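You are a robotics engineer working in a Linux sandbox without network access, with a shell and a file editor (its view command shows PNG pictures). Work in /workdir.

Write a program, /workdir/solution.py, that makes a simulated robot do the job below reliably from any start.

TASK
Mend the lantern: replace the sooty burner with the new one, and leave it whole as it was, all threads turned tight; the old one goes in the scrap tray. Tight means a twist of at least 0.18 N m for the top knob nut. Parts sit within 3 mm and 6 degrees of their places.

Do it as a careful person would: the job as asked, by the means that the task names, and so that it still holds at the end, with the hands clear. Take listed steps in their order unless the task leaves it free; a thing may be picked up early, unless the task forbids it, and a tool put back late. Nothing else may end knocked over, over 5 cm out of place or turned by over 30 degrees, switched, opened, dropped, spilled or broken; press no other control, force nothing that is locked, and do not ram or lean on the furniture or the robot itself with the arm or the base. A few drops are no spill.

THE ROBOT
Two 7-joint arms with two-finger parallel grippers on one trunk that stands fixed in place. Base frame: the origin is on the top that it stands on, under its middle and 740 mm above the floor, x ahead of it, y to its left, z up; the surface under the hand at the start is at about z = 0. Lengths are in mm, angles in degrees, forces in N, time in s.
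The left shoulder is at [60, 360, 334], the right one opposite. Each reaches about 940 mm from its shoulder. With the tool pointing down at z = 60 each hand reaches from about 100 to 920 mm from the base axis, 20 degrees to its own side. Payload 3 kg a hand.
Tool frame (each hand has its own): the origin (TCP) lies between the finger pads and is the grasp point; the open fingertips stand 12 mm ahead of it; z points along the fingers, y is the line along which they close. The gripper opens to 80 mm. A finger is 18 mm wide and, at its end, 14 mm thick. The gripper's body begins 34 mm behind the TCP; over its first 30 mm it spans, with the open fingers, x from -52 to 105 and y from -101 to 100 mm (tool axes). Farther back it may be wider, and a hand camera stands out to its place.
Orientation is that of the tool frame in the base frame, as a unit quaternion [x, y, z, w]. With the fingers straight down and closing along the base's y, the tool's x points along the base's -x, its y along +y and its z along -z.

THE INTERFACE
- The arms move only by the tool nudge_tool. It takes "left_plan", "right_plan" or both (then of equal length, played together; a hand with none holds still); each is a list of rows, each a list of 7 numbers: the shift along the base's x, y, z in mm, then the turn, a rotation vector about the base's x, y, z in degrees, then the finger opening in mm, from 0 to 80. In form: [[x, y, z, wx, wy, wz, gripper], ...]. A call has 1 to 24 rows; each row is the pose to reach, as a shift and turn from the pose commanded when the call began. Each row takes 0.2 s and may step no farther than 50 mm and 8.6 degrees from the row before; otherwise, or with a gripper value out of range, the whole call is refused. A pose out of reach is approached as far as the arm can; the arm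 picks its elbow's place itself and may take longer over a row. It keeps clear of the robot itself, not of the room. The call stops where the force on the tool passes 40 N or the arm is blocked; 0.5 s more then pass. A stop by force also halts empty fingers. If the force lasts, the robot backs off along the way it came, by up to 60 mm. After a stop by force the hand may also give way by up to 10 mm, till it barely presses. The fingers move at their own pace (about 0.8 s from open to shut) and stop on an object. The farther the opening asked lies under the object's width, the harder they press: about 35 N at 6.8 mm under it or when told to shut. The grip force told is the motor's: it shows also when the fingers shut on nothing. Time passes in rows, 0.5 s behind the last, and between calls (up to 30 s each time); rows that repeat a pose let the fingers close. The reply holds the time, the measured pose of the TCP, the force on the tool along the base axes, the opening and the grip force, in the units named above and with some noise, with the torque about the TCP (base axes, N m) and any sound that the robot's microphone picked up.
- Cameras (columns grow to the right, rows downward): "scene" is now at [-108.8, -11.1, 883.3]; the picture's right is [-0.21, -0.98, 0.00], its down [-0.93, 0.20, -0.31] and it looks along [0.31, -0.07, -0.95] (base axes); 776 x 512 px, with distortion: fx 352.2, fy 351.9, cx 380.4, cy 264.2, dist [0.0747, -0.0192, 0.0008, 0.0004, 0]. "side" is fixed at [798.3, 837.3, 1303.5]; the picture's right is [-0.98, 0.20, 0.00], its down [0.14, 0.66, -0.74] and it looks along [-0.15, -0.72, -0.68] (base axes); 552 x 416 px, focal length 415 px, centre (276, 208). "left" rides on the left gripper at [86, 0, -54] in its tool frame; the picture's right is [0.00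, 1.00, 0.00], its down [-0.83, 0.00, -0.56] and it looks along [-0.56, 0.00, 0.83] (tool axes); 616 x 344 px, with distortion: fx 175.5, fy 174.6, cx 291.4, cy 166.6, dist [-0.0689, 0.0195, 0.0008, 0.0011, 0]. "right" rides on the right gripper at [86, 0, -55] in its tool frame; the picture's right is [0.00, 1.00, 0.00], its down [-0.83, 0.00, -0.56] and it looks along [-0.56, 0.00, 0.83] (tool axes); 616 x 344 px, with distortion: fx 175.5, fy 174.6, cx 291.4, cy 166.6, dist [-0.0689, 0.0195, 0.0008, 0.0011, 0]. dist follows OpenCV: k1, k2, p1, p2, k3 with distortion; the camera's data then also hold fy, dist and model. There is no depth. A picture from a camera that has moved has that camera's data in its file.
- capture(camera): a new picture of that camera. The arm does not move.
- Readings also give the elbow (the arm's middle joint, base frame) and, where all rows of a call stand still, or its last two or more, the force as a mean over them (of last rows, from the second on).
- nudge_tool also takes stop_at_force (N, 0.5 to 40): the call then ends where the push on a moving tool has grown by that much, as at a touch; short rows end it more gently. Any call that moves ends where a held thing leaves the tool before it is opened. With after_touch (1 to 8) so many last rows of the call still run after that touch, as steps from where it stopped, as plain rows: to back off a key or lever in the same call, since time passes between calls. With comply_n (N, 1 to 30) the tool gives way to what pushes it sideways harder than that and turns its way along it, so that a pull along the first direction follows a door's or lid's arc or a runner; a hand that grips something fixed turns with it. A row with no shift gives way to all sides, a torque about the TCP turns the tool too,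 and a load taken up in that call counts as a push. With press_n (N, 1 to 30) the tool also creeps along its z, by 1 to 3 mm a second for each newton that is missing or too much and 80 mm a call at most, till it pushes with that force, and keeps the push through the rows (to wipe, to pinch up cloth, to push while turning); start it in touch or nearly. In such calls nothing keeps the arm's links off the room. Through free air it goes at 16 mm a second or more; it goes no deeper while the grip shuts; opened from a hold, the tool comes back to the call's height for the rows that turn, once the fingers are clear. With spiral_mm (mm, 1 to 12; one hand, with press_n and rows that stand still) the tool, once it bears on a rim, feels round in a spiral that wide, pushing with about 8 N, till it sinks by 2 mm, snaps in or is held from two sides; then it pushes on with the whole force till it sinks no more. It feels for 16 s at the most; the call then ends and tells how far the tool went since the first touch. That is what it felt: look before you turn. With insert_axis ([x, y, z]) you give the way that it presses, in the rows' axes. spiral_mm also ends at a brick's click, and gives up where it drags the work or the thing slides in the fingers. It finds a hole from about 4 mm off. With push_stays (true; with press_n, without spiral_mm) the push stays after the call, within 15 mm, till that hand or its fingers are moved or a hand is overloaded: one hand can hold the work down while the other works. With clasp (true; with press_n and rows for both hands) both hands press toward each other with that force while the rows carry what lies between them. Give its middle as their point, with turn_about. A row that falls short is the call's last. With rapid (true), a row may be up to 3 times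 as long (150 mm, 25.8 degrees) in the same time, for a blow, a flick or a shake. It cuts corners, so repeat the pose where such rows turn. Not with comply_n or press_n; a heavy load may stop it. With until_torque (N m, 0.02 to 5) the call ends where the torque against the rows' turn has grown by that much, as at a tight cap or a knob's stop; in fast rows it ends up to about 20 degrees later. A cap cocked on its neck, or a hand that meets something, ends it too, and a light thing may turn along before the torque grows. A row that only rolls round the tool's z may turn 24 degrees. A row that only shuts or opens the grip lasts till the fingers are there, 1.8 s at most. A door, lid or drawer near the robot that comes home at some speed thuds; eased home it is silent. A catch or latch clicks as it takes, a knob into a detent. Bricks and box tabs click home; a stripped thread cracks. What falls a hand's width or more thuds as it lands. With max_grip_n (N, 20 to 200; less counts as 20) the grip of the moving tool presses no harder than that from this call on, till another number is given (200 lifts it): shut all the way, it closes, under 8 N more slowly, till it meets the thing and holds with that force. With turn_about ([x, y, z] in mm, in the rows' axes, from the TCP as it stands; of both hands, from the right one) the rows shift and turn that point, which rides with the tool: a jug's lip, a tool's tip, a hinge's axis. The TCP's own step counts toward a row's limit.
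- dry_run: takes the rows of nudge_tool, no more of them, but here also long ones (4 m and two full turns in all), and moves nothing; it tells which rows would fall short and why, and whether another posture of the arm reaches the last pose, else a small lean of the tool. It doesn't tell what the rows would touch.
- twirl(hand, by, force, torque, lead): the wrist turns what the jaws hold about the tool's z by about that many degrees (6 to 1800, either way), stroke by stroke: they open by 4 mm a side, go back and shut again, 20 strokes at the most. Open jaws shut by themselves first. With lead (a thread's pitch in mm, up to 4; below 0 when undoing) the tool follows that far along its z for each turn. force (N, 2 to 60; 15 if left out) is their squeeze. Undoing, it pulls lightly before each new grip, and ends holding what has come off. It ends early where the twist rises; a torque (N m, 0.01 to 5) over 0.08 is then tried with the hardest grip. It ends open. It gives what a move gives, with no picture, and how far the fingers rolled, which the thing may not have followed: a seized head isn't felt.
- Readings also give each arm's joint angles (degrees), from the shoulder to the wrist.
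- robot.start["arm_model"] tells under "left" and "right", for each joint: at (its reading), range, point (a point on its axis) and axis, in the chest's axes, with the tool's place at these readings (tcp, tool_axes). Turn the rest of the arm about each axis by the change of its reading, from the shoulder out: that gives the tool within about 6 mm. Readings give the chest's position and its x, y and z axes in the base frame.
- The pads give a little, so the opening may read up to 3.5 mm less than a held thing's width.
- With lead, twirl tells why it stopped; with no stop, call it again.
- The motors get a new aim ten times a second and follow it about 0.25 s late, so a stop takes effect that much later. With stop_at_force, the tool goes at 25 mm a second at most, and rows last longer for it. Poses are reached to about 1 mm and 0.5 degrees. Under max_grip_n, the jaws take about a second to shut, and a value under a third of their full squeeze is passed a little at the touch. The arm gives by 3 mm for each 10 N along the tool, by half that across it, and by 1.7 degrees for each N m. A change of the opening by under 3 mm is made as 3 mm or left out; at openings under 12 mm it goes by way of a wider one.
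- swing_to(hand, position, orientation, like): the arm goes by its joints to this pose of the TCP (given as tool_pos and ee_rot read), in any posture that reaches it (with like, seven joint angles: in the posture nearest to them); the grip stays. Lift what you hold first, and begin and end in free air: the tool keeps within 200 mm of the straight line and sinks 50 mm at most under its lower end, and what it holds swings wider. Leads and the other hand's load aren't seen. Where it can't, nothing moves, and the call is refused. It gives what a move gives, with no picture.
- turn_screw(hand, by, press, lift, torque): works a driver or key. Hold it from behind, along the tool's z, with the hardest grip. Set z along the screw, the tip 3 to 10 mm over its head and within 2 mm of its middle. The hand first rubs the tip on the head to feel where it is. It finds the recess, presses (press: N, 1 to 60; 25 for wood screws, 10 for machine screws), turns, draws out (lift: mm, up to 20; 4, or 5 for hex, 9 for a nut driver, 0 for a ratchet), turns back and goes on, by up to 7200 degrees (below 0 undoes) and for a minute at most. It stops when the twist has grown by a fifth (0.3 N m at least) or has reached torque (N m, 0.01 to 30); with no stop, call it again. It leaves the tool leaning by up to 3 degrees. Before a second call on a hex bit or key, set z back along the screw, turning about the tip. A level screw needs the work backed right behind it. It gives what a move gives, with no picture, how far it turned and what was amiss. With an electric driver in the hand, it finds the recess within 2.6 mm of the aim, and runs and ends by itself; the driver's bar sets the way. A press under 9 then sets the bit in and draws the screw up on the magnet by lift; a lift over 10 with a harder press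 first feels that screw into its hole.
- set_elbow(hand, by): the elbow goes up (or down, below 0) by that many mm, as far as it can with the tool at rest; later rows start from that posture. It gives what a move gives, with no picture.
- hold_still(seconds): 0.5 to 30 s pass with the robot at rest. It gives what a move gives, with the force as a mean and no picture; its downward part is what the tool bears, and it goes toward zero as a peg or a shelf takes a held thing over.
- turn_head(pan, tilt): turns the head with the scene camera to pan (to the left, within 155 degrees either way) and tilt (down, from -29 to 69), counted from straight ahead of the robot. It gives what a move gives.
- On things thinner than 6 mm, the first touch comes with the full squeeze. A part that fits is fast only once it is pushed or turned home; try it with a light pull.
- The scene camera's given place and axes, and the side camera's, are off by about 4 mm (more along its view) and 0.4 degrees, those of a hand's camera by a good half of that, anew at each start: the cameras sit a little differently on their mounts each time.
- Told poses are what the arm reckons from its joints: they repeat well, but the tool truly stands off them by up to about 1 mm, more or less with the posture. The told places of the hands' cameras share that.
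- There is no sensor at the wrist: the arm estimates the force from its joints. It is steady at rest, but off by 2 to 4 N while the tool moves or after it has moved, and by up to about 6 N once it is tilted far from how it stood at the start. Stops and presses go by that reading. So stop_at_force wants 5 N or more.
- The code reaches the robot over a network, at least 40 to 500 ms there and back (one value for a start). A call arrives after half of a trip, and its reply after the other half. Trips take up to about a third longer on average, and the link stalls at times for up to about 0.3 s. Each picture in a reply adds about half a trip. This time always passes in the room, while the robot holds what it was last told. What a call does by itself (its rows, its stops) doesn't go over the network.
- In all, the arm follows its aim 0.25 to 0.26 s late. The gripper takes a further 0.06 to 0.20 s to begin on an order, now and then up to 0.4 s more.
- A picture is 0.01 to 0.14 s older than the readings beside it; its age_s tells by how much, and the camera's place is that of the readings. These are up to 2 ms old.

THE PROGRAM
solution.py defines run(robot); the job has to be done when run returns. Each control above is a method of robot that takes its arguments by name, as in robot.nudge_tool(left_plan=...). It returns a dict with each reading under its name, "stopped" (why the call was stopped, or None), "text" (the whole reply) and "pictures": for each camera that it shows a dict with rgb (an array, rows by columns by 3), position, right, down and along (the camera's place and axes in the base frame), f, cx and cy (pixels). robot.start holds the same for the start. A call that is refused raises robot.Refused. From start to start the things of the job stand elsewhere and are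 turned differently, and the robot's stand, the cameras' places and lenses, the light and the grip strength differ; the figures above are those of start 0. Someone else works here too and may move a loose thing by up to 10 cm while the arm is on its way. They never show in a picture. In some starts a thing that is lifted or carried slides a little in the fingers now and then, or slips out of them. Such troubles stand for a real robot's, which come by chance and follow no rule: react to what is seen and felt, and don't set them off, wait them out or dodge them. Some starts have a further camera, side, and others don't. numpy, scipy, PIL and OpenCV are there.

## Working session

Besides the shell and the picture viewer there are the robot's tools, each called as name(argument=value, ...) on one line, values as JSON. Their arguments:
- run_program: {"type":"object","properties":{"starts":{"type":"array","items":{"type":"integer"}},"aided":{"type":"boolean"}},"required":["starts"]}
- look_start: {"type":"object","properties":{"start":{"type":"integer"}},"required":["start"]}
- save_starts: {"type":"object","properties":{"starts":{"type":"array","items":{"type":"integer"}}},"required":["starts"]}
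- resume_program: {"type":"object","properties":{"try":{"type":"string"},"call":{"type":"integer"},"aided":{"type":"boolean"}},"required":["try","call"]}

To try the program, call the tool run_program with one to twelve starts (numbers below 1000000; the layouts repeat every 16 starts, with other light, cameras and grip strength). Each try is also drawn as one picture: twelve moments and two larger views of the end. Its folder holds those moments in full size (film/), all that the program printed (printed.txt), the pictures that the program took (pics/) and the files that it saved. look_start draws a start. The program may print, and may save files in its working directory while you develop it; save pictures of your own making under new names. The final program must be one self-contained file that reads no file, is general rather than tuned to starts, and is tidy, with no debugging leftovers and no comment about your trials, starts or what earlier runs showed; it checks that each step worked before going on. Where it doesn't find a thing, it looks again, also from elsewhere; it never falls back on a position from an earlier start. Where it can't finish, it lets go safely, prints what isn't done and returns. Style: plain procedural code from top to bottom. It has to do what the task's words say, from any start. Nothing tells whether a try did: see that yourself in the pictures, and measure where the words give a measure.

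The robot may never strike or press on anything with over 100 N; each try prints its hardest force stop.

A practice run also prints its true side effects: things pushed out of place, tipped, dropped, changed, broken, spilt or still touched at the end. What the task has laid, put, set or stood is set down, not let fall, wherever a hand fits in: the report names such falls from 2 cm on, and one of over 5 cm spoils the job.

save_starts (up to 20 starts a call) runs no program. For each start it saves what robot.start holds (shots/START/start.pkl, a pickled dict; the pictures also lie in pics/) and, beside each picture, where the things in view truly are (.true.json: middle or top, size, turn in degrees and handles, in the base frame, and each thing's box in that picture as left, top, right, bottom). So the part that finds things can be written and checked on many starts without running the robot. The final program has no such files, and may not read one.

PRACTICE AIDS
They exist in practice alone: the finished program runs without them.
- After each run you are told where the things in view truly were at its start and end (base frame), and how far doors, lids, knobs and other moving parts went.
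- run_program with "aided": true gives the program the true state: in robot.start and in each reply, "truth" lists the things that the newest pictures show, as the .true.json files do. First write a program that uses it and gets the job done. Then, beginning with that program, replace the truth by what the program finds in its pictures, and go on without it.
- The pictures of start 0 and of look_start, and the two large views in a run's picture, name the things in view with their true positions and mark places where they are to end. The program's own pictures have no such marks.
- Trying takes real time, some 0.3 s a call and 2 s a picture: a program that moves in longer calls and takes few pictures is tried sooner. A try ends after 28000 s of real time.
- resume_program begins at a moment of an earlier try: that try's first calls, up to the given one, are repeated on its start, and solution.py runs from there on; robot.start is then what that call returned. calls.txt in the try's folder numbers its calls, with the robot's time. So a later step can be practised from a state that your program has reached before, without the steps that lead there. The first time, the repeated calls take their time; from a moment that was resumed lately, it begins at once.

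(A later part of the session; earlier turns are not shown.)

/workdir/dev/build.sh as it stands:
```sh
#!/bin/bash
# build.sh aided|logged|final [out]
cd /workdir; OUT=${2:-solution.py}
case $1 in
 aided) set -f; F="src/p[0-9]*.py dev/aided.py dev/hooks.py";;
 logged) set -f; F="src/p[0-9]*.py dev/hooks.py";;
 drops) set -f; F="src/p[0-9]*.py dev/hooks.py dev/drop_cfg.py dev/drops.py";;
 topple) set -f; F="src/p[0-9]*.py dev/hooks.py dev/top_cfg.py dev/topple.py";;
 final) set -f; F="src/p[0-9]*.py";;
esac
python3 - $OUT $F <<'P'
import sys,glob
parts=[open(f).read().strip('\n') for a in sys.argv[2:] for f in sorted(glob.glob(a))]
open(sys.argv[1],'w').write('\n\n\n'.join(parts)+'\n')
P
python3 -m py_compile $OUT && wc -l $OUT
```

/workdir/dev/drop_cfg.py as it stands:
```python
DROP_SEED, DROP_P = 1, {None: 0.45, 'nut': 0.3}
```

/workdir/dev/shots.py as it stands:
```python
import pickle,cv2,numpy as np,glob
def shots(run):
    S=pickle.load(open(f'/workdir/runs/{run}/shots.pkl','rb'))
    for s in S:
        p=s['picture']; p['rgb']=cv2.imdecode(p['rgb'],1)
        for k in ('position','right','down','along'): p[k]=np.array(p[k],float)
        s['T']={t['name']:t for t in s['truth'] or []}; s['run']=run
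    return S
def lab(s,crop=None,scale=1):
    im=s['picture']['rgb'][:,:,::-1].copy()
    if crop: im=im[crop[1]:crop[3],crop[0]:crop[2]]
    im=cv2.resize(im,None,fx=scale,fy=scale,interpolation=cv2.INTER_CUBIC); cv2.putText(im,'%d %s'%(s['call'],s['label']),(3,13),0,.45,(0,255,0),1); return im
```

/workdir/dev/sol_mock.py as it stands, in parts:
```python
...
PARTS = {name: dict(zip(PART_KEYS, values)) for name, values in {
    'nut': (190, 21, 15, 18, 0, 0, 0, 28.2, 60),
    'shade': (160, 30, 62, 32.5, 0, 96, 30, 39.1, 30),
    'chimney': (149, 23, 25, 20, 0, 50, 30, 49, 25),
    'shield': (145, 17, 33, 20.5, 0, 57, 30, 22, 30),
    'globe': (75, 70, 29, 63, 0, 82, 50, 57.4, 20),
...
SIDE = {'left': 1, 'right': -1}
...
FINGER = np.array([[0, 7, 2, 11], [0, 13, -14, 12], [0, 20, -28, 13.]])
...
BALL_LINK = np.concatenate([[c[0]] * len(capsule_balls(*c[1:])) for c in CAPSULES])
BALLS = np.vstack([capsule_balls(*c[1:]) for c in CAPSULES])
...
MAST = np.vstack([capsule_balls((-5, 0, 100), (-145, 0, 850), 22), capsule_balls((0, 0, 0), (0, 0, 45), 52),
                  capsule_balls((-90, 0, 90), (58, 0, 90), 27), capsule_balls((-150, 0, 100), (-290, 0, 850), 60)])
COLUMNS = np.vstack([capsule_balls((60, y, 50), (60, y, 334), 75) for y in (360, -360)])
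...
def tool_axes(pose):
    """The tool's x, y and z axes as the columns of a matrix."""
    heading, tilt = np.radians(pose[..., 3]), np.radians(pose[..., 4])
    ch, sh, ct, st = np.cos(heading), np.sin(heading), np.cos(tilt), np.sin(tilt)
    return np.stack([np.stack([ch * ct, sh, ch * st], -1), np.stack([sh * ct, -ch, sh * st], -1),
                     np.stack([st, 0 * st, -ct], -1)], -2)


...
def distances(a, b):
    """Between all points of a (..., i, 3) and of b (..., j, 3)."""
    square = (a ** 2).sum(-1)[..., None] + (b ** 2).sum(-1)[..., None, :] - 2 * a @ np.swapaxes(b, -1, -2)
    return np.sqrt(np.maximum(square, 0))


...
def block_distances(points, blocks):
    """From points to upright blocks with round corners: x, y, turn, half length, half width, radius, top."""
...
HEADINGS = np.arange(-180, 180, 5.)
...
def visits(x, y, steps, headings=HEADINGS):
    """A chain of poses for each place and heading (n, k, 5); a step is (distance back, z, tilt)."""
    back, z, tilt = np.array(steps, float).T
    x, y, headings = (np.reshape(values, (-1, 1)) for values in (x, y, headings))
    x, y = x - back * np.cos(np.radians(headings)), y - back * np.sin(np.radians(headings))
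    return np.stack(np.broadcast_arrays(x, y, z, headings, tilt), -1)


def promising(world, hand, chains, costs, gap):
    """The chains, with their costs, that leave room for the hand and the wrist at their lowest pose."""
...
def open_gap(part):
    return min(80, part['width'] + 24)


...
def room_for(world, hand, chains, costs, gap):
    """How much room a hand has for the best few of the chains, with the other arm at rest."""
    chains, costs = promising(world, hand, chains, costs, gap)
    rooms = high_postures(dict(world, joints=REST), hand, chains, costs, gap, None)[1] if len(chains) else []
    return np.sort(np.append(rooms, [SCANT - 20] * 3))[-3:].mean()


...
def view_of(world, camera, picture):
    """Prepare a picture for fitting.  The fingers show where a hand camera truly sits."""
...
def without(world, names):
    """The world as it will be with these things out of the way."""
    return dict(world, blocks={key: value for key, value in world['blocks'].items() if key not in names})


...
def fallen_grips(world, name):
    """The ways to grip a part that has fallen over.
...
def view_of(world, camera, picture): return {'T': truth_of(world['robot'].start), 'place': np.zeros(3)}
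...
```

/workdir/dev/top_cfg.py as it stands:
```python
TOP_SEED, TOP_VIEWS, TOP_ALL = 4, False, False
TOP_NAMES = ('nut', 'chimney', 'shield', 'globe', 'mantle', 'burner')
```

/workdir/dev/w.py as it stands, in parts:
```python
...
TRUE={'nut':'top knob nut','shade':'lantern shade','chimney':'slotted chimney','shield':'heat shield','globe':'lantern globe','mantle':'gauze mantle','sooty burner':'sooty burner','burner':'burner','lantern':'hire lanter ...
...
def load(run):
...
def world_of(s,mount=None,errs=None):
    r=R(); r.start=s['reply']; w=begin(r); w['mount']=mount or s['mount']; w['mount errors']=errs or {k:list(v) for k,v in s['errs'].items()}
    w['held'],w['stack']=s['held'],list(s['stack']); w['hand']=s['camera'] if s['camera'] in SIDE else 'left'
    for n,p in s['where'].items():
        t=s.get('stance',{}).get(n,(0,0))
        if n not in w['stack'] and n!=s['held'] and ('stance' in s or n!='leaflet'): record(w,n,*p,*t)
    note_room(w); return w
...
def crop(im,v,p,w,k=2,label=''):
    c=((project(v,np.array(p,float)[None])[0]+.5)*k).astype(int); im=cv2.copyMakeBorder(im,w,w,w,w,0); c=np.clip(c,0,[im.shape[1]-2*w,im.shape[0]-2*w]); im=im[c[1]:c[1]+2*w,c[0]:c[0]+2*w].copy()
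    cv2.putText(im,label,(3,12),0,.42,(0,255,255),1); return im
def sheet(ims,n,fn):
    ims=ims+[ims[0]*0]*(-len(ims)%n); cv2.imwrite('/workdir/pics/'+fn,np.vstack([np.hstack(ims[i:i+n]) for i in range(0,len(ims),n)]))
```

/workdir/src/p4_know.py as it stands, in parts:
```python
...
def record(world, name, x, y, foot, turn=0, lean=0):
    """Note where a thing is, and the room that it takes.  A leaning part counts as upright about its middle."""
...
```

run_program(starts=[615,630,640,646,650,651,653,647,662,666], aided=true)

```text
start 615: the program ran to its end; ended at 838 s after 411 calls; force stops 0; side effects: none; picture: runs/044_start615/film.png
truly, at the start (base frame, mm): hire lantern tank middle [204.0, 44.0, 99.0], turned -130.0 degrees; burner middle [175.0, -282.0, 12.0], turned 107.0 degrees; gauze mantle middle [205.0, 44.0, 117.0], turned -130.0 degrees; lantern globe middle [205.0, 44.0, 110.0], turned -130.0 degrees; lantern shade middle [205.0, 44.0, 175.0], turned -130.0 degrees; top knob nut middle [205.0, 44.0, 200.0], turned -130.0 degrees; sooty burner middle [205.0, 44.0, 87.0], turned -130.0 degrees; scrap tray top [240.0, 319.0, 4.0], turned -90.0 degrees; lantern leaflet middle [454.0, 15.0, 133.0], turned -79.0 degrees
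truly, at the end (base frame, mm): hire lantern tank middle [204.0, 44.0, 99.0], turned -129.0 degrees; burner middle [205.0, 44.0, 87.0], turned 53.0 degrees; gauze mantle middle [205.0, 44.0, 117.0], turned -130.0 degrees; lantern globe middle [205.0, 43.0, 110.0], turned -128.0 degrees; heat shield middle [205.0, 45.0, 154.0], turned -127.0 degrees; slotted chimney middle [205.0, 45.0, 161.0], turned 21.0 degrees; lantern shade middle [204.0, 44.0, 175.0], turned -128.0 degrees; top knob nut middle [279.0, 2.0, 11.0], turned -63.0 degrees; sooty burner middle [246.0, 318.0, 16.0], turned -89.0 degrees; scrap tray top [240.0, 319.0, 4.0], turned -90.0 degrees
cpu 201 Missed('table') | Missed('nut') | Blocked('the right') | Blocked('the left') | Blocked('the left') | Blocked('the right') | Blocked('the right') | Blocked('the left') | Blocked('the left') | Blocked('the right') | Blocked('the right') | Blocked('the left') | Blocked('the left') | Blocked('the right') | Blocked('the right') | Blo twist 0

start 630: the program ran to its end; ended at 448 s after 284 calls; force stops 0; side effects: none; picture: runs/044_start630/film.png
truly, at the start (base frame, mm): hire lantern tank middle [82.0, -199.0, 99.0], turned -91.0 degrees; burner middle [248.0, -355.0, 21.0], turned 147.0 degrees; lantern shade middle [82.0, -198.0, 175.0], turned -91.0 degrees; top knob nut middle [82.0, -198.0, 200.0], turned -91.0 degrees; sooty burner middle [82.0, -198.0, 87.0], turned -91.0 degrees; scrap tray top [257.0, 272.0, 4.0], turned -104.0 degrees; lantern leaflet middle [409.0, -74.0, 133.0], turned -99.0 degrees; teal t-shirt middle [621.0, -466.0, 37.0], its own corners (two of the hem, then the upper outer ends) [[542.0, -470.0, 6.0], [614.0, -462.0, 6.0], [670.0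, -564.0, 6.0], [566.0, -389.0, 6.0]], the middle of its top edge [705.0, -488.0, 10.0], 21% lying open; washing basket middle [618.0, -475.0, 40.0], turned -90.0 degrees
truly, at the end (base frame, mm): hire lantern tank middle [81.0, -199.0, 99.0], turned -91.0 degrees; burner middle [161.0, -59.0, 12.0], turned -157.0 degrees; gauze mantle middle [81.0, -198.0, 117.0], turned -91.0 degrees; lantern globe middle [81.0, -198.0, 110.0], turned -91.0 degrees; lantern shade middle [81.0, -198.0, 175.0], turned -91.0 degrees; top knob nut middle [57.0, 27.0, 14.0], turned 1.0 degrees; sooty burner middle [81.0, -198.0, 87.0], turned -91.0 degrees; scrap tray top [257.0, 272.0, 4.0], turned -104.0 degrees; lantern leaflet middle [411.0, -75.0, 133.0], turned -100.0 degrees; scrap tray middle [257.0, 272.0, 15.0], turned -104.0 degrees
cpu 57 Stopped: the nut is nowhere to be seen | Not done: the old burner is not in the scrap tray; the burner is not o twist 0

start 640: the program ran to its end; ended at 974 s after 560 calls; force stops 0; side effects: none; picture: runs/044_start640/film.png
truly, at the start (base frame, mm): hire lantern tank middle [92.0, -191.0, 99.0], turned -157.0 degrees; burner middle [127.0, -545.0, 18.0], turned -15.0 degrees; lantern shade middle [93.0, -190.0, 175.0], turned -157.0 degrees; top knob nut middle [93.0, -190.0, 200.0], turned -157.0 degrees; sooty burner middle [93.0, -190.0, 87.0], turned -157.0 degrees; scrap tray top [184.0, 220.0, 4.0], turned -54.0 degrees; teal t-shirt middle [571.0, -566.0, 37.0], its own corners (two of the hem, then the upper outer ends) [[492.0, -570.0, 6.0], [564.0, -562.0, 6.0], [620.0, -664.0, 6.0], [516.0, -489.0, 6.0]], the middle of its top edge [655.0, -588.0, 10.0], 21% lying open; washing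 basket middle [568.0, -575.0, 40.0], turned -90.0 degrees; lantern leaflet middle [328.0, -175.0, 133.0], turned -98.0 degrees; spare part stand middle [171.0, -493.0, 11.0], turned -103.0 degrees
truly, at the end (base frame, mm): hire lantern tank middle [93.0, -184.0, 99.0], turned -171.0 degrees; burner middle [94.0, -183.0, 87.0], turned 132.0 degrees; lantern shade middle [93.0, -183.0, 175.0], turned -160.0 degrees; top knob nut middle [93.0, -184.0, 200.0], turned -67.0 degrees; sooty burner middle [198.0, 209.0, 16.0], turned 61.0 degrees; scrap tray top [184.0, 220.0, 4.0], turned -54.0 degrees; lantern leaflet middle [328.0, -175.0, 133.0], turned -98.0 degrees
cpu 49 Dropped('chimney') | The lantern is mended. twist 0.29

start 646: the program ran to its end; ended at 893 s after 486 calls; force stops 0; side effects: none; picture: runs/044_start646/film.png
truly, at the start (base frame, mm): hire lantern tank middle [82.0, -199.0, 99.0], turned -91.0 degrees; burner middle [248.0, -355.0, 21.0], turned 147.0 degrees; gauze mantle middle [82.0, -198.0, 117.0], turned -91.0 degrees; lantern globe middle [82.0, -198.0, 110.0], turned -91.0 degrees; heat shield middle [82.0, -198.0, 153.0], turned -91.0 degrees; lantern shade middle [82.0, -198.0, 175.0], turned -91.0 degrees; top knob nut middle [82.0, -198.0, 200.0], turned -91.0 degrees; sooty burner middle [82.0, -198.0, 87.0], turned -91.0 degrees; scrap tray top [257.0, 272.0, 4.0], turned -104.0 degrees; lantern leaflet middle [409.0, -74.0, 133.0], turned -99.0 degrees; teal t-shirt middle [621.0, -466.0, 37.0], its own corners (two of the hem, then the upper outer ends) [[542.0, -470.0, 6.0], [614.0, -462.0, 6.0], [670.0, -564.0, 6.0], [566.0, -389.0, 6.0]], the middle of its top edge [705.0, -488.0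, 10.0], 21% lying open; washing basket middle [618.0, -475.0, 40.0], turned -90.0 degrees
truly, at the end (base frame, mm): hire lantern tank middle [82.0, -201.0, 99.0], turned -88.0 degrees; burner middle [82.0, -201.0, 87.0], turned -117.0 degrees; gauze mantle middle [82.0, 25.0, 18.0], turned 98.0 degrees; lantern globe middle [218.0, -269.0, 29.0], turned 76.0 degrees; heat shield middle [541.0, 200.0, 9.0], turned -68.0 degrees; slotted chimney middle [241.0, 138.0, 12.0], turned -168.0 degrees; lantern shade middle [441.0, 279.0, 15.0], turned 112.0 degrees; top knob nut middle [262.0, -102.0, 11.0], turned 123.0 degrees; sooty burner middle [266.0, 270.0, 16.0], turned -121.0 degrees; scrap tray top [257.0, 272.0, 4.0], turned -104.0 degrees
cpu 96 Dropped('globe') | Dropped('mantle') | Blocked('the left') | Blocked('the right') | Blocked('the right') | Blocked('the left') | Blocked('the right') | Blocked('the right') | Dropped('globe') | Blocked('the left') | Blocked('the left') | Blocked('the right') | Blocked('the left') | Blocked('the right') | Blocked('the left') | Bl twist 0

start 650: the program ran to its end; ended at 971 s after 600 calls; force stops 0; side effects: none; picture: runs/044_start650/film.png
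truly, at the start (base frame, mm): hire lantern tank middle [87.0, -199.0, 99.0], turned -74.0 degrees; burner middle [195.0, -335.0, 21.0], turned -146.0 degrees; gauze mantle middle [87.0, -198.0, 117.0], turned -74.0 degrees; lantern globe middle [87.0, -198.0, 110.0], turned -74.0 degrees; heat shield middle [87.0, -198.0, 153.0], turned -74.0 degrees; lantern shade middle [87.0, -198.0, 175.0], turned -74.0 degrees; top knob nut middle [87.0, -198.0, 200.0], turned -74.0 degrees; sooty burner middle [87.0, -198.0, 87.0], turned -74.0 degrees; scrap tray top [225.0, 337.0, 4.0], turned -105.0 degrees; lantern leaflet middle [376.0, 14.0, 133.0], turned -91.0 degrees; spare part stand middle [231.0, -336.0, 11.0], turned -102.0 degrees
truly, at the end (base frame, mm): hire lantern tank middle [87.0, -193.0, 99.0], turned -75.0 degrees; burner middle [86.0, -193.0, 87.0], turned -90.0 degrees; gauze mantle middle [86.0, -193.0, 117.0], turned -79.0 degrees; lantern globe middle [86.0, -192.0, 110.0], turned -73.0 degrees; heat shield middle [86.0, -192.0, 153.0], turned -73.0 degrees; lantern shade middle [87.0, -192.0, 175.0], turned 163.0 degrees; top knob nut middle [87.0, -192.0, 200.0], turned 48.0 degrees; sooty burner middle [232.0, 338.0, 16.0], turned -112.0 degrees; scrap tray top [225.0, 337.0, 4.0], turned -105.0 degrees; spare part stand middle [231.0, -336.0, 11.0], turned -102.0 degrees; lantern leaflet middle [376.0, 14.0, 133.0], turned -91.0 degrees
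cpu 46 The lantern is mended. twist 0.26

start 651: the program ran to its end; ended at 904 s after 427 calls; force stops 0; side effects: none; picture: runs/044_start651/film.png
truly, at the start (base frame, mm): hire lantern tank middle [137.0, -22.0, 99.0], turned -114.0 degrees; burner middle [176.0, -417.0, 21.0], turned -6.0 degrees; lantern shade middle [137.0, -21.0, 175.0], turned -114.0 degrees; top knob nut middle [137.0, -21.0, 200.0], turned -114.0 degrees; scrap tray top [223.0, 245.0, 4.0], turned -106.0 degrees; lantern leaflet middle [457.0, -44.0, 133.0], turned -101.0 degrees
truly, at the end (base frame, mm): hire lantern tank middle [137.0, -11.0, 99.0], turned -118.0 degrees; burner middle [137.0, -10.0, 87.0], turned 46.0 degrees; lantern shade middle [137.0, -9.0, 175.0], turned 164.0 degrees; top knob nut middle [138.0, -10.0, 200.0], turned -51.0 degrees; sooty burner middle [231.0, 246.0, 16.0], turned -128.0 degrees; scrap tray top [223.0, 245.0, 4.0], turned -106.0 degrees; lantern leaflet middle [457.0, -44.0, 133.0], turned -101.0 degrees; scrap tray middle [223.0, 245.0, 15.0], turned -106.0 degrees
cpu 40 The lantern is mended. twist 0.26

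start 653: the program ran to its end; ended at 836 s after 455 calls; force stops 0; side effects: none; picture: runs/044_start653/film.png
truly, at the start (base frame, mm): hire lantern tank middle [129.0, 128.0, 99.0], turned -147.0 degrees; burner middle [164.0, -265.0, 21.0], turned 90.0 degrees; gauze mantle middle [129.0, 128.0, 117.0], turned -147.0 degrees; lantern globe middle [129.0, 128.0, 110.0], turned -147.0 degrees; heat shield middle [129.0, 128.0, 153.0], turned -147.0 degrees; lantern shade middle [129.0, 128.0, 175.0], turned -147.0 degrees; top knob nut middle [129.0, 128.0, 200.0], turned -147.0 degrees; sooty burner middle [129.0, 128.0, 87.0], turned -147.0 degrees; scrap tray top [263.0, 412.0, 4.0], turned -72.0 degrees; lantern leaflet middle [444.0, 84.0, 133.0], turned -81.0 degrees; scrap tray middle [263.0, 412.0, 15.0], turned -72.0 degrees
truly, at the end (base frame, mm): hire lantern tank middle [133.0, 119.0, 99.0], turned -147.0 degrees; burner middle [134.0, 120.0, 87.0], turned 56.0 degrees; gauze mantle middle [134.0, 119.0, 117.0], turned -148.0 degrees; lantern globe middle [134.0, 119.0, 110.0], turned -151.0 degrees; heat shield middle [134.0, 119.0, 153.0], turned -158.0 degrees; slotted chimney middle [134.0, 119.0, 160.0], turned 96.0 degrees; lantern shade middle [135.0, 119.0, 175.0], turned 0.0 degrees; top knob nut middle [134.0, 119.0, 200.0], turned -50.0 degrees; sooty burner middle [268.0, 414.0, 16.0], turned -104.0 degrees; scrap tray top [263.0, 412.0, 4.0], turned -72.0 degrees; lantern leaflet middle [444.0, 84.0, 133.0], turned -81.0 degrees
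cpu 44 The lantern is mended. twist 0.38

start 647: the program ran to its end; ended at 873 s after 465 calls; force stops 0; side effects: none; picture: runs/044_start647/film.png
truly, at the start (base frame, mm): hire lantern tank middle [204.0, 44.0, 99.0], turned -130.0 degrees; burner middle [175.0, -282.0, 12.0], turned 107.0 degrees; gauze mantle middle [205.0, 44.0, 117.0], turned -130.0 degrees; lantern globe middle [205.0, 44.0, 110.0], turned -130.0 degrees; lantern shade middle [205.0, 44.0, 175.0], turned -130.0 degrees; top knob nut middle [205.0, 44.0, 200.0], turned -130.0 degrees; sooty burner middle [205.0, 44.0, 87.0], turned -130.0 degrees; scrap tray top [240.0, 319.0, 4.0], turned -90.0 degrees; lantern leaflet middle [454.0, 15.0, 133.0], turned -79.0 degrees; scrap tray middle [240.0, 319.0, 15.0], turned -90.0 degrees
truly, at the end (base frame, mm): hire lantern tank middle [211.0, 40.0, 99.0], turned -156.0 degrees; burner middle [212.0, 40.0, 87.0], turned 9.0 degrees; gauze mantle middle [213.0, 41.0, 117.0], turned -158.0 degrees; lantern globe middle [212.0, 39.0, 110.0], turned -156.0 degrees; heat shield middle [213.0, 40.0, 153.0], turned 12.0 degrees; slotted chimney middle [212.0, 40.0, 160.0], turned -149.0 degrees; lantern shade middle [213.0, 40.0, 175.0], turned -163.0 degrees; top knob nut middle [212.0, 41.0, 200.0], turned -76.0 degrees; sooty burner middle [251.0, 320.0, 16.0], turned -95.0 degrees; scrap tray top [240.0, 319.0, 4.0], turned -90.0 degrees; lantern leaflet middle [454.0, 15.0, 133.0], turned -79.0 degrees; scrap tray middle [240.0, 319.0, 15.0], turned -90.0 degrees
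cpu 48 The lantern is mended. twist 0.27

start 662: the program ran to its end; ended at 2460 s after 1170 calls; force stops 0; side effects: none; picture: runs/044_start662/film.png
truly, at the start (base frame, mm): hire lantern tank middle [82.0, -199.0, 99.0], turned -91.0 degrees; burner middle [248.0, -355.0, 21.0], turned 147.0 degrees; lantern shade middle [82.0, -198.0, 175.0], turned -91.0 degrees; top knob nut middle [82.0, -198.0, 200.0], turned -91.0 degrees; sooty burner middle [82.0, -198.0, 87.0], turned -91.0 degrees; scrap tray top [257.0, 272.0, 4.0], turned -104.0 degrees; teal t-shirt middle [621.0, -466.0, 37.0], its own corners (two of the hem, then the upper outer ends) [[542.0, -470.0, 6.0], [614.0, -462.0, 6.0], [670.0, -564.0, 6.0], [566.0, -389.0, 6.0]], the middle of its top edge [705.0, -488.0, 10.0], 21% lying open; lantern leaflet middle [409.0, -74.0, 133.0], turned -99.0 degrees; washing basket middle [618.0, -475.0, 40.0], turned -90.0 degrees
truly, at the end (base frame, mm): hire lantern tank middle [82.0, -193.0, 99.0], turned -95.0 degrees; burner middle [82.0, -192.0, 87.0], turned -159.0 degrees; lantern shade middle [81.0, -193.0, 175.0], turned -95.0 degrees; top knob nut middle [82.0, -192.0, 200.0], turned -1.0 degrees; sooty burner middle [266.0, 271.0, 16.0], turned -142.0 degrees; scrap tray top [258.0, 273.0, 4.0], turned -104.0 degrees; spare part stand middle [213.0, -399.0, 11.0], turned -85.0 degrees; lantern leaflet middle [409.0, -74.0, 133.0], turned -99.0 degrees
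cpu 160 Dropped('chimney') | Missed('rod') | Missed('rod') | Missed('rod') | Missed('rod') | Missed('chimney') | Dropped('chimney') | Missed('chimney') | Missed('chimney') | Missed('chimney') | The lantern is mended. twist 0.34

start 666: the program ran to its end; ended at 1055 s after 593 calls; force stops 0; side effects: none; picture: runs/044_start666/film.png
truly, at the start (base frame, mm): hire lantern tank middle [87.0, -199.0, 99.0], turned -74.0 degrees; burner middle [195.0, -335.0, 21.0], turned -146.0 degrees; lantern shade middle [87.0, -198.0, 175.0], turned -74.0 degrees; top knob nut middle [87.0, -198.0, 200.0], turned -74.0 degrees; scrap tray top [225.0, 337.0, 4.0], turned -105.0 degrees; lantern leaflet middle [376.0, 14.0, 133.0], turned -91.0 degrees
truly, at the end (base frame, mm): hire lantern tank middle [87.0, -193.0, 99.0], turned -80.0 degrees; lantern shade middle [87.0, -192.0, 175.0], turned 168.0 degrees; top knob nut middle [87.0, -192.0, 200.0], turned 28.0 degrees; sooty burner middle [231.0, 338.0, 16.0], turned -113.0 degrees; scrap tray top [225.0, 337.0, 4.0], turned -105.0 degrees; spare part stand middle [231.0, -336.0, 11.0], turned -102.0 degrees; lantern leaflet middle [376.0, 14.0, 133.0], turned -91.0 degrees
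cpu 46 The lantern is mended. twist 0.34
```

```bash
cd /workdir; dev/build.sh final; grep -n -E "^>|SETBACK|TRUTH top|nut reach|INSPECT|FIT|STOPS" runs/044_start615/log.txt | cut -c1-130 | awk '/nut|SETBACK|STOPS|INSPECT/' | head -36; echo =====630; grep -n -A60 "^> park nut" runs/044_start630/log.txt | grep -v -E " swing | nudge .* n[0-9] .* g[4-8]" | cut -c1-140 | head -34
```

```text
2066 solution.py
87:      TRUTH top knob nut [205.  44. 200.] -> [204.  45. 204.] tilt 0 yaw -126.0
118:      TRUTH top knob nut [204.  45. 204.] -> [204.  45. 214.] tilt 0 yaw 13.0
121:> park nut
126:      STOPS ['stops so far: 1'] stopped in row 1 (right hand): the arm was blocked (arm near the robot's body); the commanded 
129:      STOPS ['stops so far: 2'] stopped in row 2 (right hand): the arm was blocked (arm near the robot's body); the commanded 
131:      STOPS ['stops so far: 3'] stopped in row 2 (right hand): the arm was blocked (arm near the robot's body); the commanded 
133:SETBACK Missed('table')
134:> park nut
145:    SIGHT right nut reach 18  ok 0.75 [ 59.5 200.7   0. ] [0. 0.] err [-0.5  1.7 -0.5] T 0
418:> relay nut
419:> pick_anyhow nut
426:    SIGHT right nut reach 18  ok 0.64 [ 61.1 198.1   0. ] [0. 0.] err [ 1.1 -0.9 -0.5] T 0
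433:> park nut
443:    SIGHT right nut reach 18  ok 0.75 [280.1 -79.9   0. ] [0. 0.] err [ 1.1  0.1 -0.5] T 0
444:> take nut
448:      TRUTH top knob nut [279. -80.  11.] -> [279. -67.  11.] tilt 0 yaw -64.0
449:      TRUTH top knob nut [279. -67.  11.] -> [279.  -7.  11.] tilt 0 yaw -64.0
450:    SIGHT right nut reach 18  NO 0.04 true [279.   -7.    0.5] T 0
451:    SIGHT right nut reach 140  ok 0.51 [278.9  -7.6   0. ] [0. 0.] err [-0.1 -0.6 -0.5] T 0
452:SETBACK Missed('nut')
453:> relay nut
454:> pick_anyhow nut
455:SETBACK Blocked('the right arm found no clear way')
456:> relay nut
457:> pick_anyhow nut
460:      TRUTH top knob nut [279.  -7.  11.] -> [279.   2.  11.] tilt 0 yaw -63.0
463:SETBACK Blocked('the left arm found no clear way')
464:> relay nut
465:> pick_anyhow nut
466:SETBACK Blocked('the left arm found no clear way')
467:> relay nut
468:> pick_anyhow nut
470:SETBACK Blocked('the right arm found no clear way')
471:> relay nut
472:> pick_anyhow nut
473:SETBACK Blocked('the right arm found no clear way')
=====630
317:> park nut
318-  #242 t368 nudge l n2 [  81.8 -198.8  330.5] h93 t0 g27.8 F[-1 -1 -4] Tz-0.03 q[  7  29  90 114 -32  69  23]  
322-      TRUTH top knob nut [130.   7.  15.] -> [57. 27. 14.] tilt 90 yaw 1.0
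323-> find_loose nut
324-    SIGHT left nut reach 250 F NO 0.26 true [57.  27.   3.5] T 90
325-> search nut 300 True
328-    FIT left nut 0.27 [295.9 163.7   0.    0.    0. ] true [57.  27.   3.5]
329-    FIT scene nut 0.25 [284.  165.2   0.    0.    0. ] true [57.  27.   3.5]
330-> rest left
333-    FIT scene nut 0.25 [283.9 165.3   0.    0.    0. ] true [57.  27.   3.5]
334-> rest left
338-    FIT right nut 0.20 [ 330.6 -456.1    0.     0.     0. ] true [57.  27.   3.5]
339-    FIT scene nut 0.27 [283.7 166.3   0.    0.    0. ] true [57.  27.   3.5]
340-> rest right
346-    FIT left nut 0.27 [294.2 170.7   0.    0.    0. ] true [57.  27.   3.5]
347-    FIT scene nut 0.29 [149.8 -61.5  20.9   0.  180. ] true [57.  27.   3.5]
348-> rest left
355-    FIT right nut 0.26 [ 257.9 -324.8    7.   259.9   16.4] true [57.  27.   3.5]
356-    FIT scene nut 0.23 [ 508. -463.    0.    0.    0.] true [57.  27.   3.5]
359-    FIT right nut 0.25 [289.7 159.2   0.    0.    0. ] true [57.  27.   3.5]
360-    FIT scene nut 0.25 [196.4  87.4   0.    0.    0. ] true [57.  27.   3.5]
361-Stopped: the nut is nowhere to be seen
362-> let_go_safely
365-Not done: the old burner is not in the scrap tray; the burner is not on the lantern; the nut is not on the lantern
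```

```bash
cd /workdir; sed -n 322,398p src/p9_job.py; grep -n -E "^>|SETBACK|TRUTH lantern globe|INSPECT" runs/044_start646/log.txt | cut -c1-120 | grep -v "> rest" | awk -F: '$1>380' | cut -d: -f2- | tr '\n' '|' | sed 's/ arm found no clear way//g; s/SETBACK //g; s/  */ /g' | cut -c1-2600
```

```text
        raise Missed(name)
    x, y, foot = world['where'][name]
    glide(world, [over(world, (x, y), world['steps'][0][0], foot + grip + dz) for dz in (60, 24)], 30)
    if feel_down(world, foot + grip, foot + grip + 4) < foot + grip + 8:
        if widths[0] < set_gap(world, part['width'] - 8, max_grip_n=part['squeeze']) < widths[1]:
            return lift(world, name)
    set_gap(world, gap)
    glide(world, [here(world, z=foot + grip + 60)], 25)
    fail(world, name)


def fallen_grips(world, name):
    """The ways to grip a part that has fallen over.

    Each has its place, the cost of each heading, the fingers' opening, and the TCP's height and tilt for taking the
    part and for setting it down.  Held by its sides, the part can be tilted toward upright; held any other way, it
    can only be moved to where there is more room.  The ends of a hollow part are gripped at its wall.
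    """
    part, middle, (turn, lean), grips = PARTS[name], world['where'][name][:2], world['stance'][name], []
    grip = part['height'] * (0.4 if 'burner' in name else 0.1 if name == 'shield' else 0.62)
    place = middle + (grip - part['height'] / 2) * pose_axes([0, 0, 0, turn, lean])[:2, 2]
    low, diagonal = max(17, part['radius'] * (lean < 135)), np.hypot(2 * part['radius'], part['height'])
    for way, tilt, then in ((0, -22, 58), (0, -8, 58), (0, 8, 58), (0, 35, 58),
                            (180, 55, -24), (180, 42, -24), (180, 28, -24), (180, 0, -24)):
        off, then = np.abs(wrapped(HEADINGS - turn - way)) * (lean < 170), np.clip(then, tilt - lean, tilt + lean)
        left = lean - abs(then - tilt)
        down = max(22, resting_height(name, left) + grip * np.cos(np.radians(left)))
        grips.append((place, np.where(off < 13, off / 3, np.inf), 2 * part['radius'] + 20,
                      (max(low, 20 * (tilt > 45)), tilt), (down, then)))
    for way in (0, 90, 180, 270) if lean < 135 else ():
        off, wall = np.abs(wrapped(HEADINGS - turn - way)), (part['radius'] - 4) * (name in COVERS and way % 180 > 0)
        place = middle - wall * pose_axes([0, 0, 0, turn + way, 90])[:2, 2]
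        for tilt in (-25, -10, 10, 30, 50):
            step = max(low, 20 * (tilt > 45)), tilt
            grips.append((place, np.where(off < (13 if name in COVERS else 46), off / 3, np.inf), diagonal + 10,
                          step, step))
    return grips


def pick_fallen(world, name):
    """Pick up a part that lies on its side or stands on its head."""
    part, low, options = PARTS[name], without(world, ['stand']), []
    if part['radius'] > 36:
        raise Trouble('the %s lies upside down' % name)
    for place, costs, gap, (z, tilt), (down, then) in fallen_grips(world, name):
        source, gap, fit = visits(*place, [(0, z + 70, tilt), (0, z, tilt)]), min(80, gap), costs < np.inf
        errand = source[fit], (costs + turning_costs(world, name, None))[fit]
        for hand in SIDE:
            room = min(room_for(low, hand, *errand, gap), AMPLE) - world['dice'].uniform(0, world['doubt'][hand])
            steps = [(0, down + 55, then), (0, down, then)]
            options.append((room + abs(then - tilt) / 6 - errand[1].min(), hand, errand, gap, steps))
    _, hand, errand, gap, world['steps'] = max(options, key=lambda option: option[0])
    use(world, hand)
    world['gap'][hand] = gap
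    x, y, z = visit_by_stand(world, *errand)[-1, :3]
    world['loose'].add(name)
    world['lain at'].setdefault(name, []).append((x, y))
    glide(world, [here(world, x=x, y=y, z=z + dz) for dz in (70, part['radius'] + 18)], 30)
    shut = min(2 * part['radius'], part['height'], part['width']) - 8
    if feel_down(world, z, z + 4) < z + 7 and shut + 3 < set_gap(world, shut, max_grip_n=part['squeeze']) < gap - 4:
        return lift(world, name)
    set_gap(world, gap)
    glide(world, [here(world, z=z + 70)], 25)
    fail(world, name)


def relay(world, name):
    """Move a part on the table to a place from which a hand can take it to the lantern."""
    for _ in range(3):
        x, y, costs, balls = side_spots(world, name)
        if len(x) == 0:
            raise Blocked('there is no room on the table for the %s' % name)
        pick_anyhow(world, name, (x, y, costs))
        goals = spot_visits(x, y, costs, world['steps'], HEADINGS[::3])
        if room_for(world, world['hand'], *goals, open_gap(PARTS[name])) > 0:
            park(world, name, (x, y, costs))
            place = world['where'][name]
> take globe|> find_loose globe|Dropped('globe')|> take globe|> park globe|> take mantle|> park mantle|> take sooty burner|> scrap sooty burner|> take burner|> thread burner|> take mantle|> thread mantle|> find_loose mantle|Dropped('mantle')|> inspect mantle| INSPECT mantle [83. 25.6 0. ] [0. 0.] err [1. 0.6 0. ] T 180 98.0|> relay mantle|> pick_anyhow mantle|Blocked('the left')|> relay mantle|> pick_anyhow mantle|Blocked('the right')|> relay mantle|> pick_anyhow mantle|Blocked('the right')|> pick_anyhow globe|> park globe|> relay mantle|> pick_anyhow mantle|Blocked('the left')|> relay mantle|> pick_anyhow mantle|Blocked('the right')|> relay mantle|> pick_anyhow mantle|Blocked('the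 right')|> pick_anyhow globe|> park globe| TRUTH lantern globe [ 234. -202. 30.] -> [ 220. -262. 29.] tilt 90 yaw 76.0| TRUTH lantern globe [ 220. -262. 29.] -> [ 218. -269. 29.] tilt 90 yaw 76.0|> find_loose globe|Dropped('globe')|> inspect globe| INSPECT globe [ 218.1 -268.9 -6.2] [346.8 90. ] err [ 0.1 0.1 -0.2] T 90 76.0|> pick_fallen globe|Blocked('the left')|> pick_fallen globe|Blocked('the left')|> pick_fallen globe|Blocked('the right')|> pick_fallen globe|Blocked('the left')|> pick_fallen globe|Blocked('the right')|> pick_fallen globe|Blocked('the left')|> pick_fallen globe|Blocked('the left')|> pick_fallen globe|Blocked('the right')|> pick_fallen globe|Blocked('the right')|> pick_fallen globe|Blocked('the left')|> pick_fallen globe|Blocked('the right')|> pick_fallen globe|Blocked('the left')|> pick_fallen globe|Blocked('the left')|> pick_fallen globe|Blocked('the right')|> pick_fallen globe|Blocked('the right')|> pick_fallen globe|Blocked('the right')|> pick_fallen globe|Blocked('the right')|> pick_fallen globe|Blocked('the left')|> pick_fallen globe|Blocked('the right')|> pick_fallen globe|Blocked('the left')|> pick_fallen globe|Blocked('the right')|> let_go_safely|
```

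```bash
cd /workdir/dev; cat > z3.py <<'E'
from w import *
def hand_room(world,poses,gap):
    axes, finger = tool_axes(poses), FINGER + [0, gap / 2, 0, 0]
    balls = np.vstack([BALLS[BALL_LINK == 8], finger, finger * [1, -1, 1, 1], [[0, 0, -132, 55], [0, 0, -200, 55]]])
    centres = poses[:, None, :3] + balls[:, :3] @ axes.transpose(0, 2, 1)
    R={}
    for k,b in world['blocks'].items(): R[k]=(block_distances(centres,b).min(2)-balls[:,3]-5)
    body = np.vstack([MAST + [0, 0, 0, 13], COLUMNS]); R['body']=(distances(centres, body[:, :3]) - body[:, 3]).min(2)-balls[:,3]-5
    return R
ims=[]
for run,name,at in (('044_start615','nut',(279,2)),('044_start646','mantle',(82,25)),('044_start630','nut',(57,27)),('044_start646','globe',(218,-269))):
    S=load(run); s=S[-1]; w=world_of(s); w['blocks'].pop(name,None); w['blocks'].pop('stand',None); part=PARTS[name]; print(run,name)
    for tilt in (-25,-12,0,12,25,35,45,55):
        row=[]
        for back,grip,gap in ((2,min(29,part['grip']),open_gap(part)),(10*np.sign(tilt),min(29,part['height'])+2,2*part['radius']+10)):
            R=hand_room(w,visits(*at,[(back,grip,tilt)])[:,0],gap); M=np.array([r.min(1) for r in R.values()]); i=M.min(0).argmax(); k=list(R)[M[:,i].argmin()]
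            row.append('%5.0f h%4d %-8s b%2d'%(M[:,i].min(),HEADINGS[i],k,R[k][i].argmin()))
        print('  tilt %3d'%tilt,*row)
    s=[x for x in S if x['camera'] in SIDE and TRUE[name] in x['T']][-1] if name!='mantle' else [x for x in S if x['label']=='inspect mantle'][-1]
    v=view_of(world_of(s),s['camera'],s['picture']); ims.append(crop(cv2.resize(s['picture']['rgb'][:,:,::-1],None,fx=2,fy=2),v,[*at,10],190,label=run[-3:]+name))
sheet(ims,4,'tight.png'); print(BALLS[BALL_LINK==8].round())
E
OMP_NUM_THREADS=1 python3 z3.py
```

```text
044_start615 nut
  tilt -25   -13 h -45 shade    b23   -11 h -45 leaflet  b12
  tilt -12   -26 h -25 shade    b22   -14 h -35 shade    b22
  tilt   0   -35 h 110 shade    b33   -37 h-175 shade    b33
  tilt  12   -26 h 100 shade    b 7   -23 h-160 shade    b26
  tilt  25   -19 h-155 shade    b26   -17 h  90 shade    b26
  tilt  35   -18 h-155 shade    b26   -12 h  85 shade    b26
  tilt  45   -13 h 100 shade    b30    -8 h  95 shade    b26
  tilt  55   -14 h 100 shade    b30    -6 h  95 shade    b30
044_start646 mantle
  tilt -25   -38 h  30 body     b22   -26 h  45 body     b22
  tilt -12   -48 h -15 body     b24   -41 h  30 body     b22
  tilt   0   -39 h-135 body     b 9   -40 h-145 body     b 9
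  tilt  12   -25 h-120 body     b 9   -22 h-100 body     b26
  tilt  25   -23 h 175 body     b26   -17 h 170 body     b 8
  tilt  35   -15 h 170 body     b26   -12 h 160 body     b 8
  tilt  45   -12 h 160 body     b26    -7 h 150 body     b 8
  tilt  55    -6 h-135 body     b26     2 h-135 body     b26
044_start630 nut
  tilt -25   -45 h  70 body     b23   -35 h  90 body     b22
  tilt -12   -47 h  35 body     b23   -48 h  70 body     b23
  tilt   0   -48 h-100 body     b 9   -50 h-125 body     b 9
  tilt  12   -34 h-110 body     b 9   -28 h-105 body     b26
  tilt  25   -33 h-110 body     b26   -32 h-170 body     b 8
  tilt  35   -28 h-170 body     b26   -23 h-175 body     b 8
  tilt  45   -20 h-175 body     b26   -17 h 175 body     b26
  tilt  55   -19 h-135 body     b26   -11 h-135 body     b26
044_start646 globe
  tilt -25     6 h -25 leaflet  b26     6 h 115 lantern  b 7
  tilt -12    13 h -30 leaflet  b26    10 h -30 leaflet  b 7
  tilt   0    15 h-180 body     b26    14 h -30 leaflet  b26
  tilt  12    11 h -20 body     b11    12 h -10 leaflet  b26
  tilt  25     2 h -65 lantern  b24    -0 h -70 lantern  b24
  tilt  35    -2 h -65 lantern  b24    -6 h -70 lantern  b11
  tilt  45    -6 h -55 lantern  b24    -8 h 100 body     b 7
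  tilt  55   -11 h 100 body     b 7    -5 h 105 leaflet  b19
[[   0.  -75. -124.   22.]
 [   0.  -50. -124.   22.]
 [   0.  -25. -124.   22.]
 [   0.    0. -124.   22.]
 [   0.   25. -124.   22.]
 [   0.   50. -124.   22.]
 [   0.   75. -124.   22.]
 [   0.  -72.  -72.   32.]
 [   0.  -36.  -72.   32.]
 [   0.    0.  -72.   32.]
 [   0.   36.  -72.   32.]
 [   0.   72.  -72.   32.]
 [   0.  -82.  -52.   20.]
 [   0.  -59.  -52.   20.]
 [   0.  -35.  -52.   20.]
 [   0.  -12.  -52.   20.]
 [   0.   12.  -52.   20.]
 [   0.   35.  -52.   20.]
 [   0.   59.  -52.   20.]
 [   0.   82.  -52.   20.]
 [ -38.  -40.  -58.   17.]
 [ -38.  -20.  -58.   17.]
 [ -38.    0.  -58.   17.]
 [ -38.   20.  -58.   17.]
 [ -38.   40.  -58.   17.]
 [  45.    0.  -88.   14.]
 [  89.    0.  -66.   23.]]
```

View /workdir/pics/tight.png

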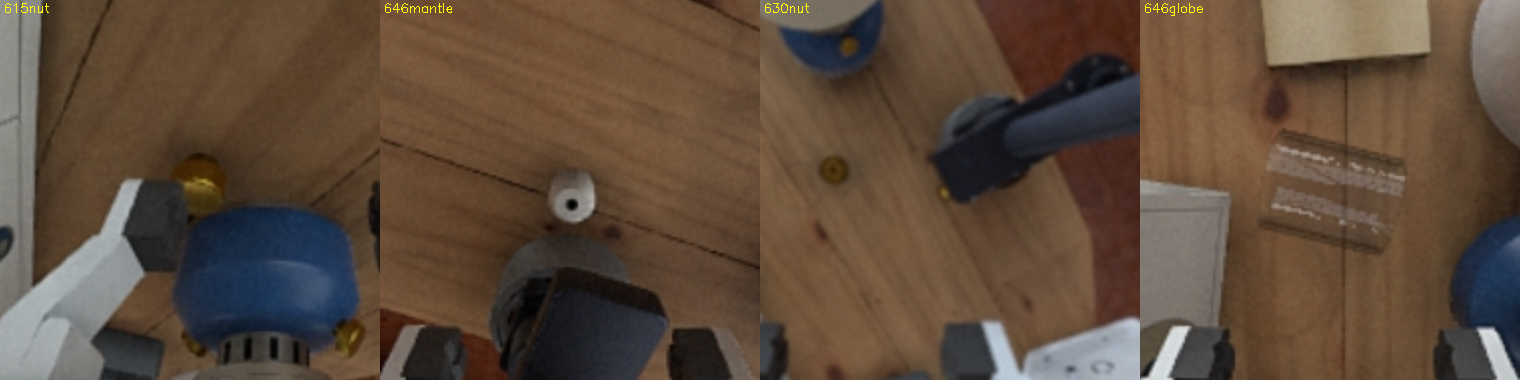

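```bash
cd /workdir/dev; cat > z4.py <<'E'
from w import *
S=load('044_start646'); s=S[-1]; w=world_of(s); name='globe'; record(w,name,218.1,-268.9,-6.2,346.8,90); low=without(w,['stand'])
for place,costs,gap,(z,tilt),(down,then) in fallen_grips(w,name):
    source,gap,fit=visits(*place,[(0,z+70,tilt),(0,z,tilt)]),min(80,gap),costs<np.inf
    o=[(len(promising(low,h,source[fit],costs[fit],gap)[0]),round(room_for(low,h,source[fit],costs[fit],gap))) for h in SIDE]
    if o[0][0] or o[1][0]: print('h',HEADINGS[costs.argmin()],'tilt',tilt,o)
E
OMP_NUM_THREADS=1 python3 z4.py; grep -n -A14 "^> pick_fallen globe" ../runs/044_start646/log.txt | cut -c1-170 | head -30; cat mock2.py; wc -l mock.py mock3.py; cat why.py | head -30
```

```text
h -15.0 tilt -22 [(2, -25), (2, -25)]
h -15.0 tilt -8 [(2, -25), (2, -25)]
h -15.0 tilt 8 [(2, -25), (2, -25)]
h 165.0 tilt 0 [(5, -25), (5, -25)]
h -15.0 tilt -25 [(2, -25), (2, -25)]
h -15.0 tilt -10 [(2, -25), (2, -25)]
h -15.0 tilt 10 [(5, -25), (5, -25)]
h 165.0 tilt 10 [(5, -25), (5, -25)]
586:> pick_fallen globe
587-  #481 t876 nudge l n6 [ 215.5 -229.3  330.2] h-90 t25 g78.1 F[ 0 -1  1] Tz0.10 q[ -10   37   91  122  -49   41 -164]  
588-SETBACK Blocked('the left arm found no clear way')
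589:> pick_fallen globe
590-SETBACK Blocked('the left arm found no clear way')
591:> pick_fallen globe
592-> rest left
593-  #482 t880 swing l n0 [603.5 -46.8 742.1] h29 t17 g78.1 F[-2 -1  1] Tz-0.05 q[-45  17  95  82 -24  41 -92]  
594-  #483 t882 swing l n0 [ 498.3  161.1 1099.7] h165 t-98 g78.1 F[ 0 -2  0] Tz0.07 q[-78  -5  95  42   2  40 -21]  
595-SETBACK Blocked('the right arm found no clear way')
596:> pick_fallen globe
597-> rest right
598-SETBACK Blocked('the left arm found no clear way')
599:> pick_fallen globe
600-> rest left
601-SETBACK Blocked('the right arm found no clear way')
602:> pick_fallen globe
603-> rest right
604-SETBACK Blocked('the left arm found no clear way')
605:> pick_fallen globe
606-SETBACK Blocked('the left arm found no clear way')
607:> pick_fallen globe
608-> rest left
609-SETBACK Blocked('the right arm found no clear way')
610:> pick_fallen globe
611-SETBACK Blocked('the right arm found no clear way')
612:> pick_fallen globe
613-> rest right
614-SETBACK Blocked('the left arm found no clear way')
615:> pick_fallen globe
"""mock with crowding: after the scrap, parked parts are shoved next to others"""
src=open('/workdir/dev/mock.py').read(); a,b=src.split("if __name__=='__main__':")
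exec(a)
_scrap=scrap
def scrap(world,name):
    _scrap(world,name); m=world['robot'].robot; r=m.rng
    for n in r.choice(WHOLE,3,replace=False):
        for k in range(200):
            a=r.uniform(0,6.28); p=m.P[n]+[*(r.uniform(50,100)*np.array([np.cos(a),np.sin(a)])),0]
            B=np.vstack([v for key,v in world['blocks'].items() if key!=n]+[FEET])
            if block_distances(p[None]*[1,1,0],B).min()>PARTS[n]['radius']+12 and p[0]>0:
                m.P[n]=p; record(world,str(n),*p); print('MOVED',n,p); break
exec("if 1:"+b.replace("'setbacks',","'room',txt.count('> pick_anyhow')-txt.count('> relay'),'setbacks',"))
  82 mock.py
   8 mock3.py
  90 total
def why(world,hand,q,gap=80):
    q=q[None]; centres,radii,link=arm_balls(hand,q,gap); c=centres[0]; tcp=link_frames(hand,q)[1][0,8]; out=[]
    o,orad,ol=arm_balls(OTHER[hand],world['joints'][OTHER[hand]][None]); o=o[0]; outer=link>=3
    D=distances(c[outer],o)-orad-24-radii[outer,None]; i,j=np.unravel_index(D.argmin(),D.shape); out.append((D.min(),f'other{link[outer][i]}-{ol[j]}'))
    D=distances(c[outer],MAST[:,:3])-MAST[:,3]-18-radii[outer,None]; i,j=np.unravel_index(D.argmin(),D.shape); out.append((D.min(),f'mast{link[outer][i]}z{MAST[j,2]:.0f}r{MAST[j,3]:.0f}'))
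    D=distances(c[link>=6],c[link<=2])-radii[link<=2]-radii[link>=6,None]-24; i,j=np.unravel_index(D.argmin(),D.shape); out.append((D.min(),f'self{link[link>=6][i]}-{link[link<=2][j]}'))
    m=np.minimum(q[0]-LOWEST,HIGHEST-q[0])-5; out.append((m.min(),f'q{m.argmin()+1}'))
    B=np.vstack(list(world['blocks'].values())); N=[k for k,v in world['blocks'].items() for _ in v]; hd=np.hypot(*(tcp[:2]-B[:,:2]).T)<12
    D=block_distances(c[outer],B)-(radii+np.where(link==8,5,14))[outer,None]; D=np.where(hd&(link==8)[outer,None],99,D); i,j=np.unravel_index(D.argmin(),D.shape); out.append((D.min(),f'{N[j]}{link[outer][i]}'))
    arm=outer&(link<8); out.append(((c[arm,2]-radii[arm]-14).min(),'table'))
    out.append(((c[outer,0]-radii[outer]+330).min(),'back'))
    return ' '.join('%s:%.0f'%(n,v) for v,n in sorted(out)[:3])
```

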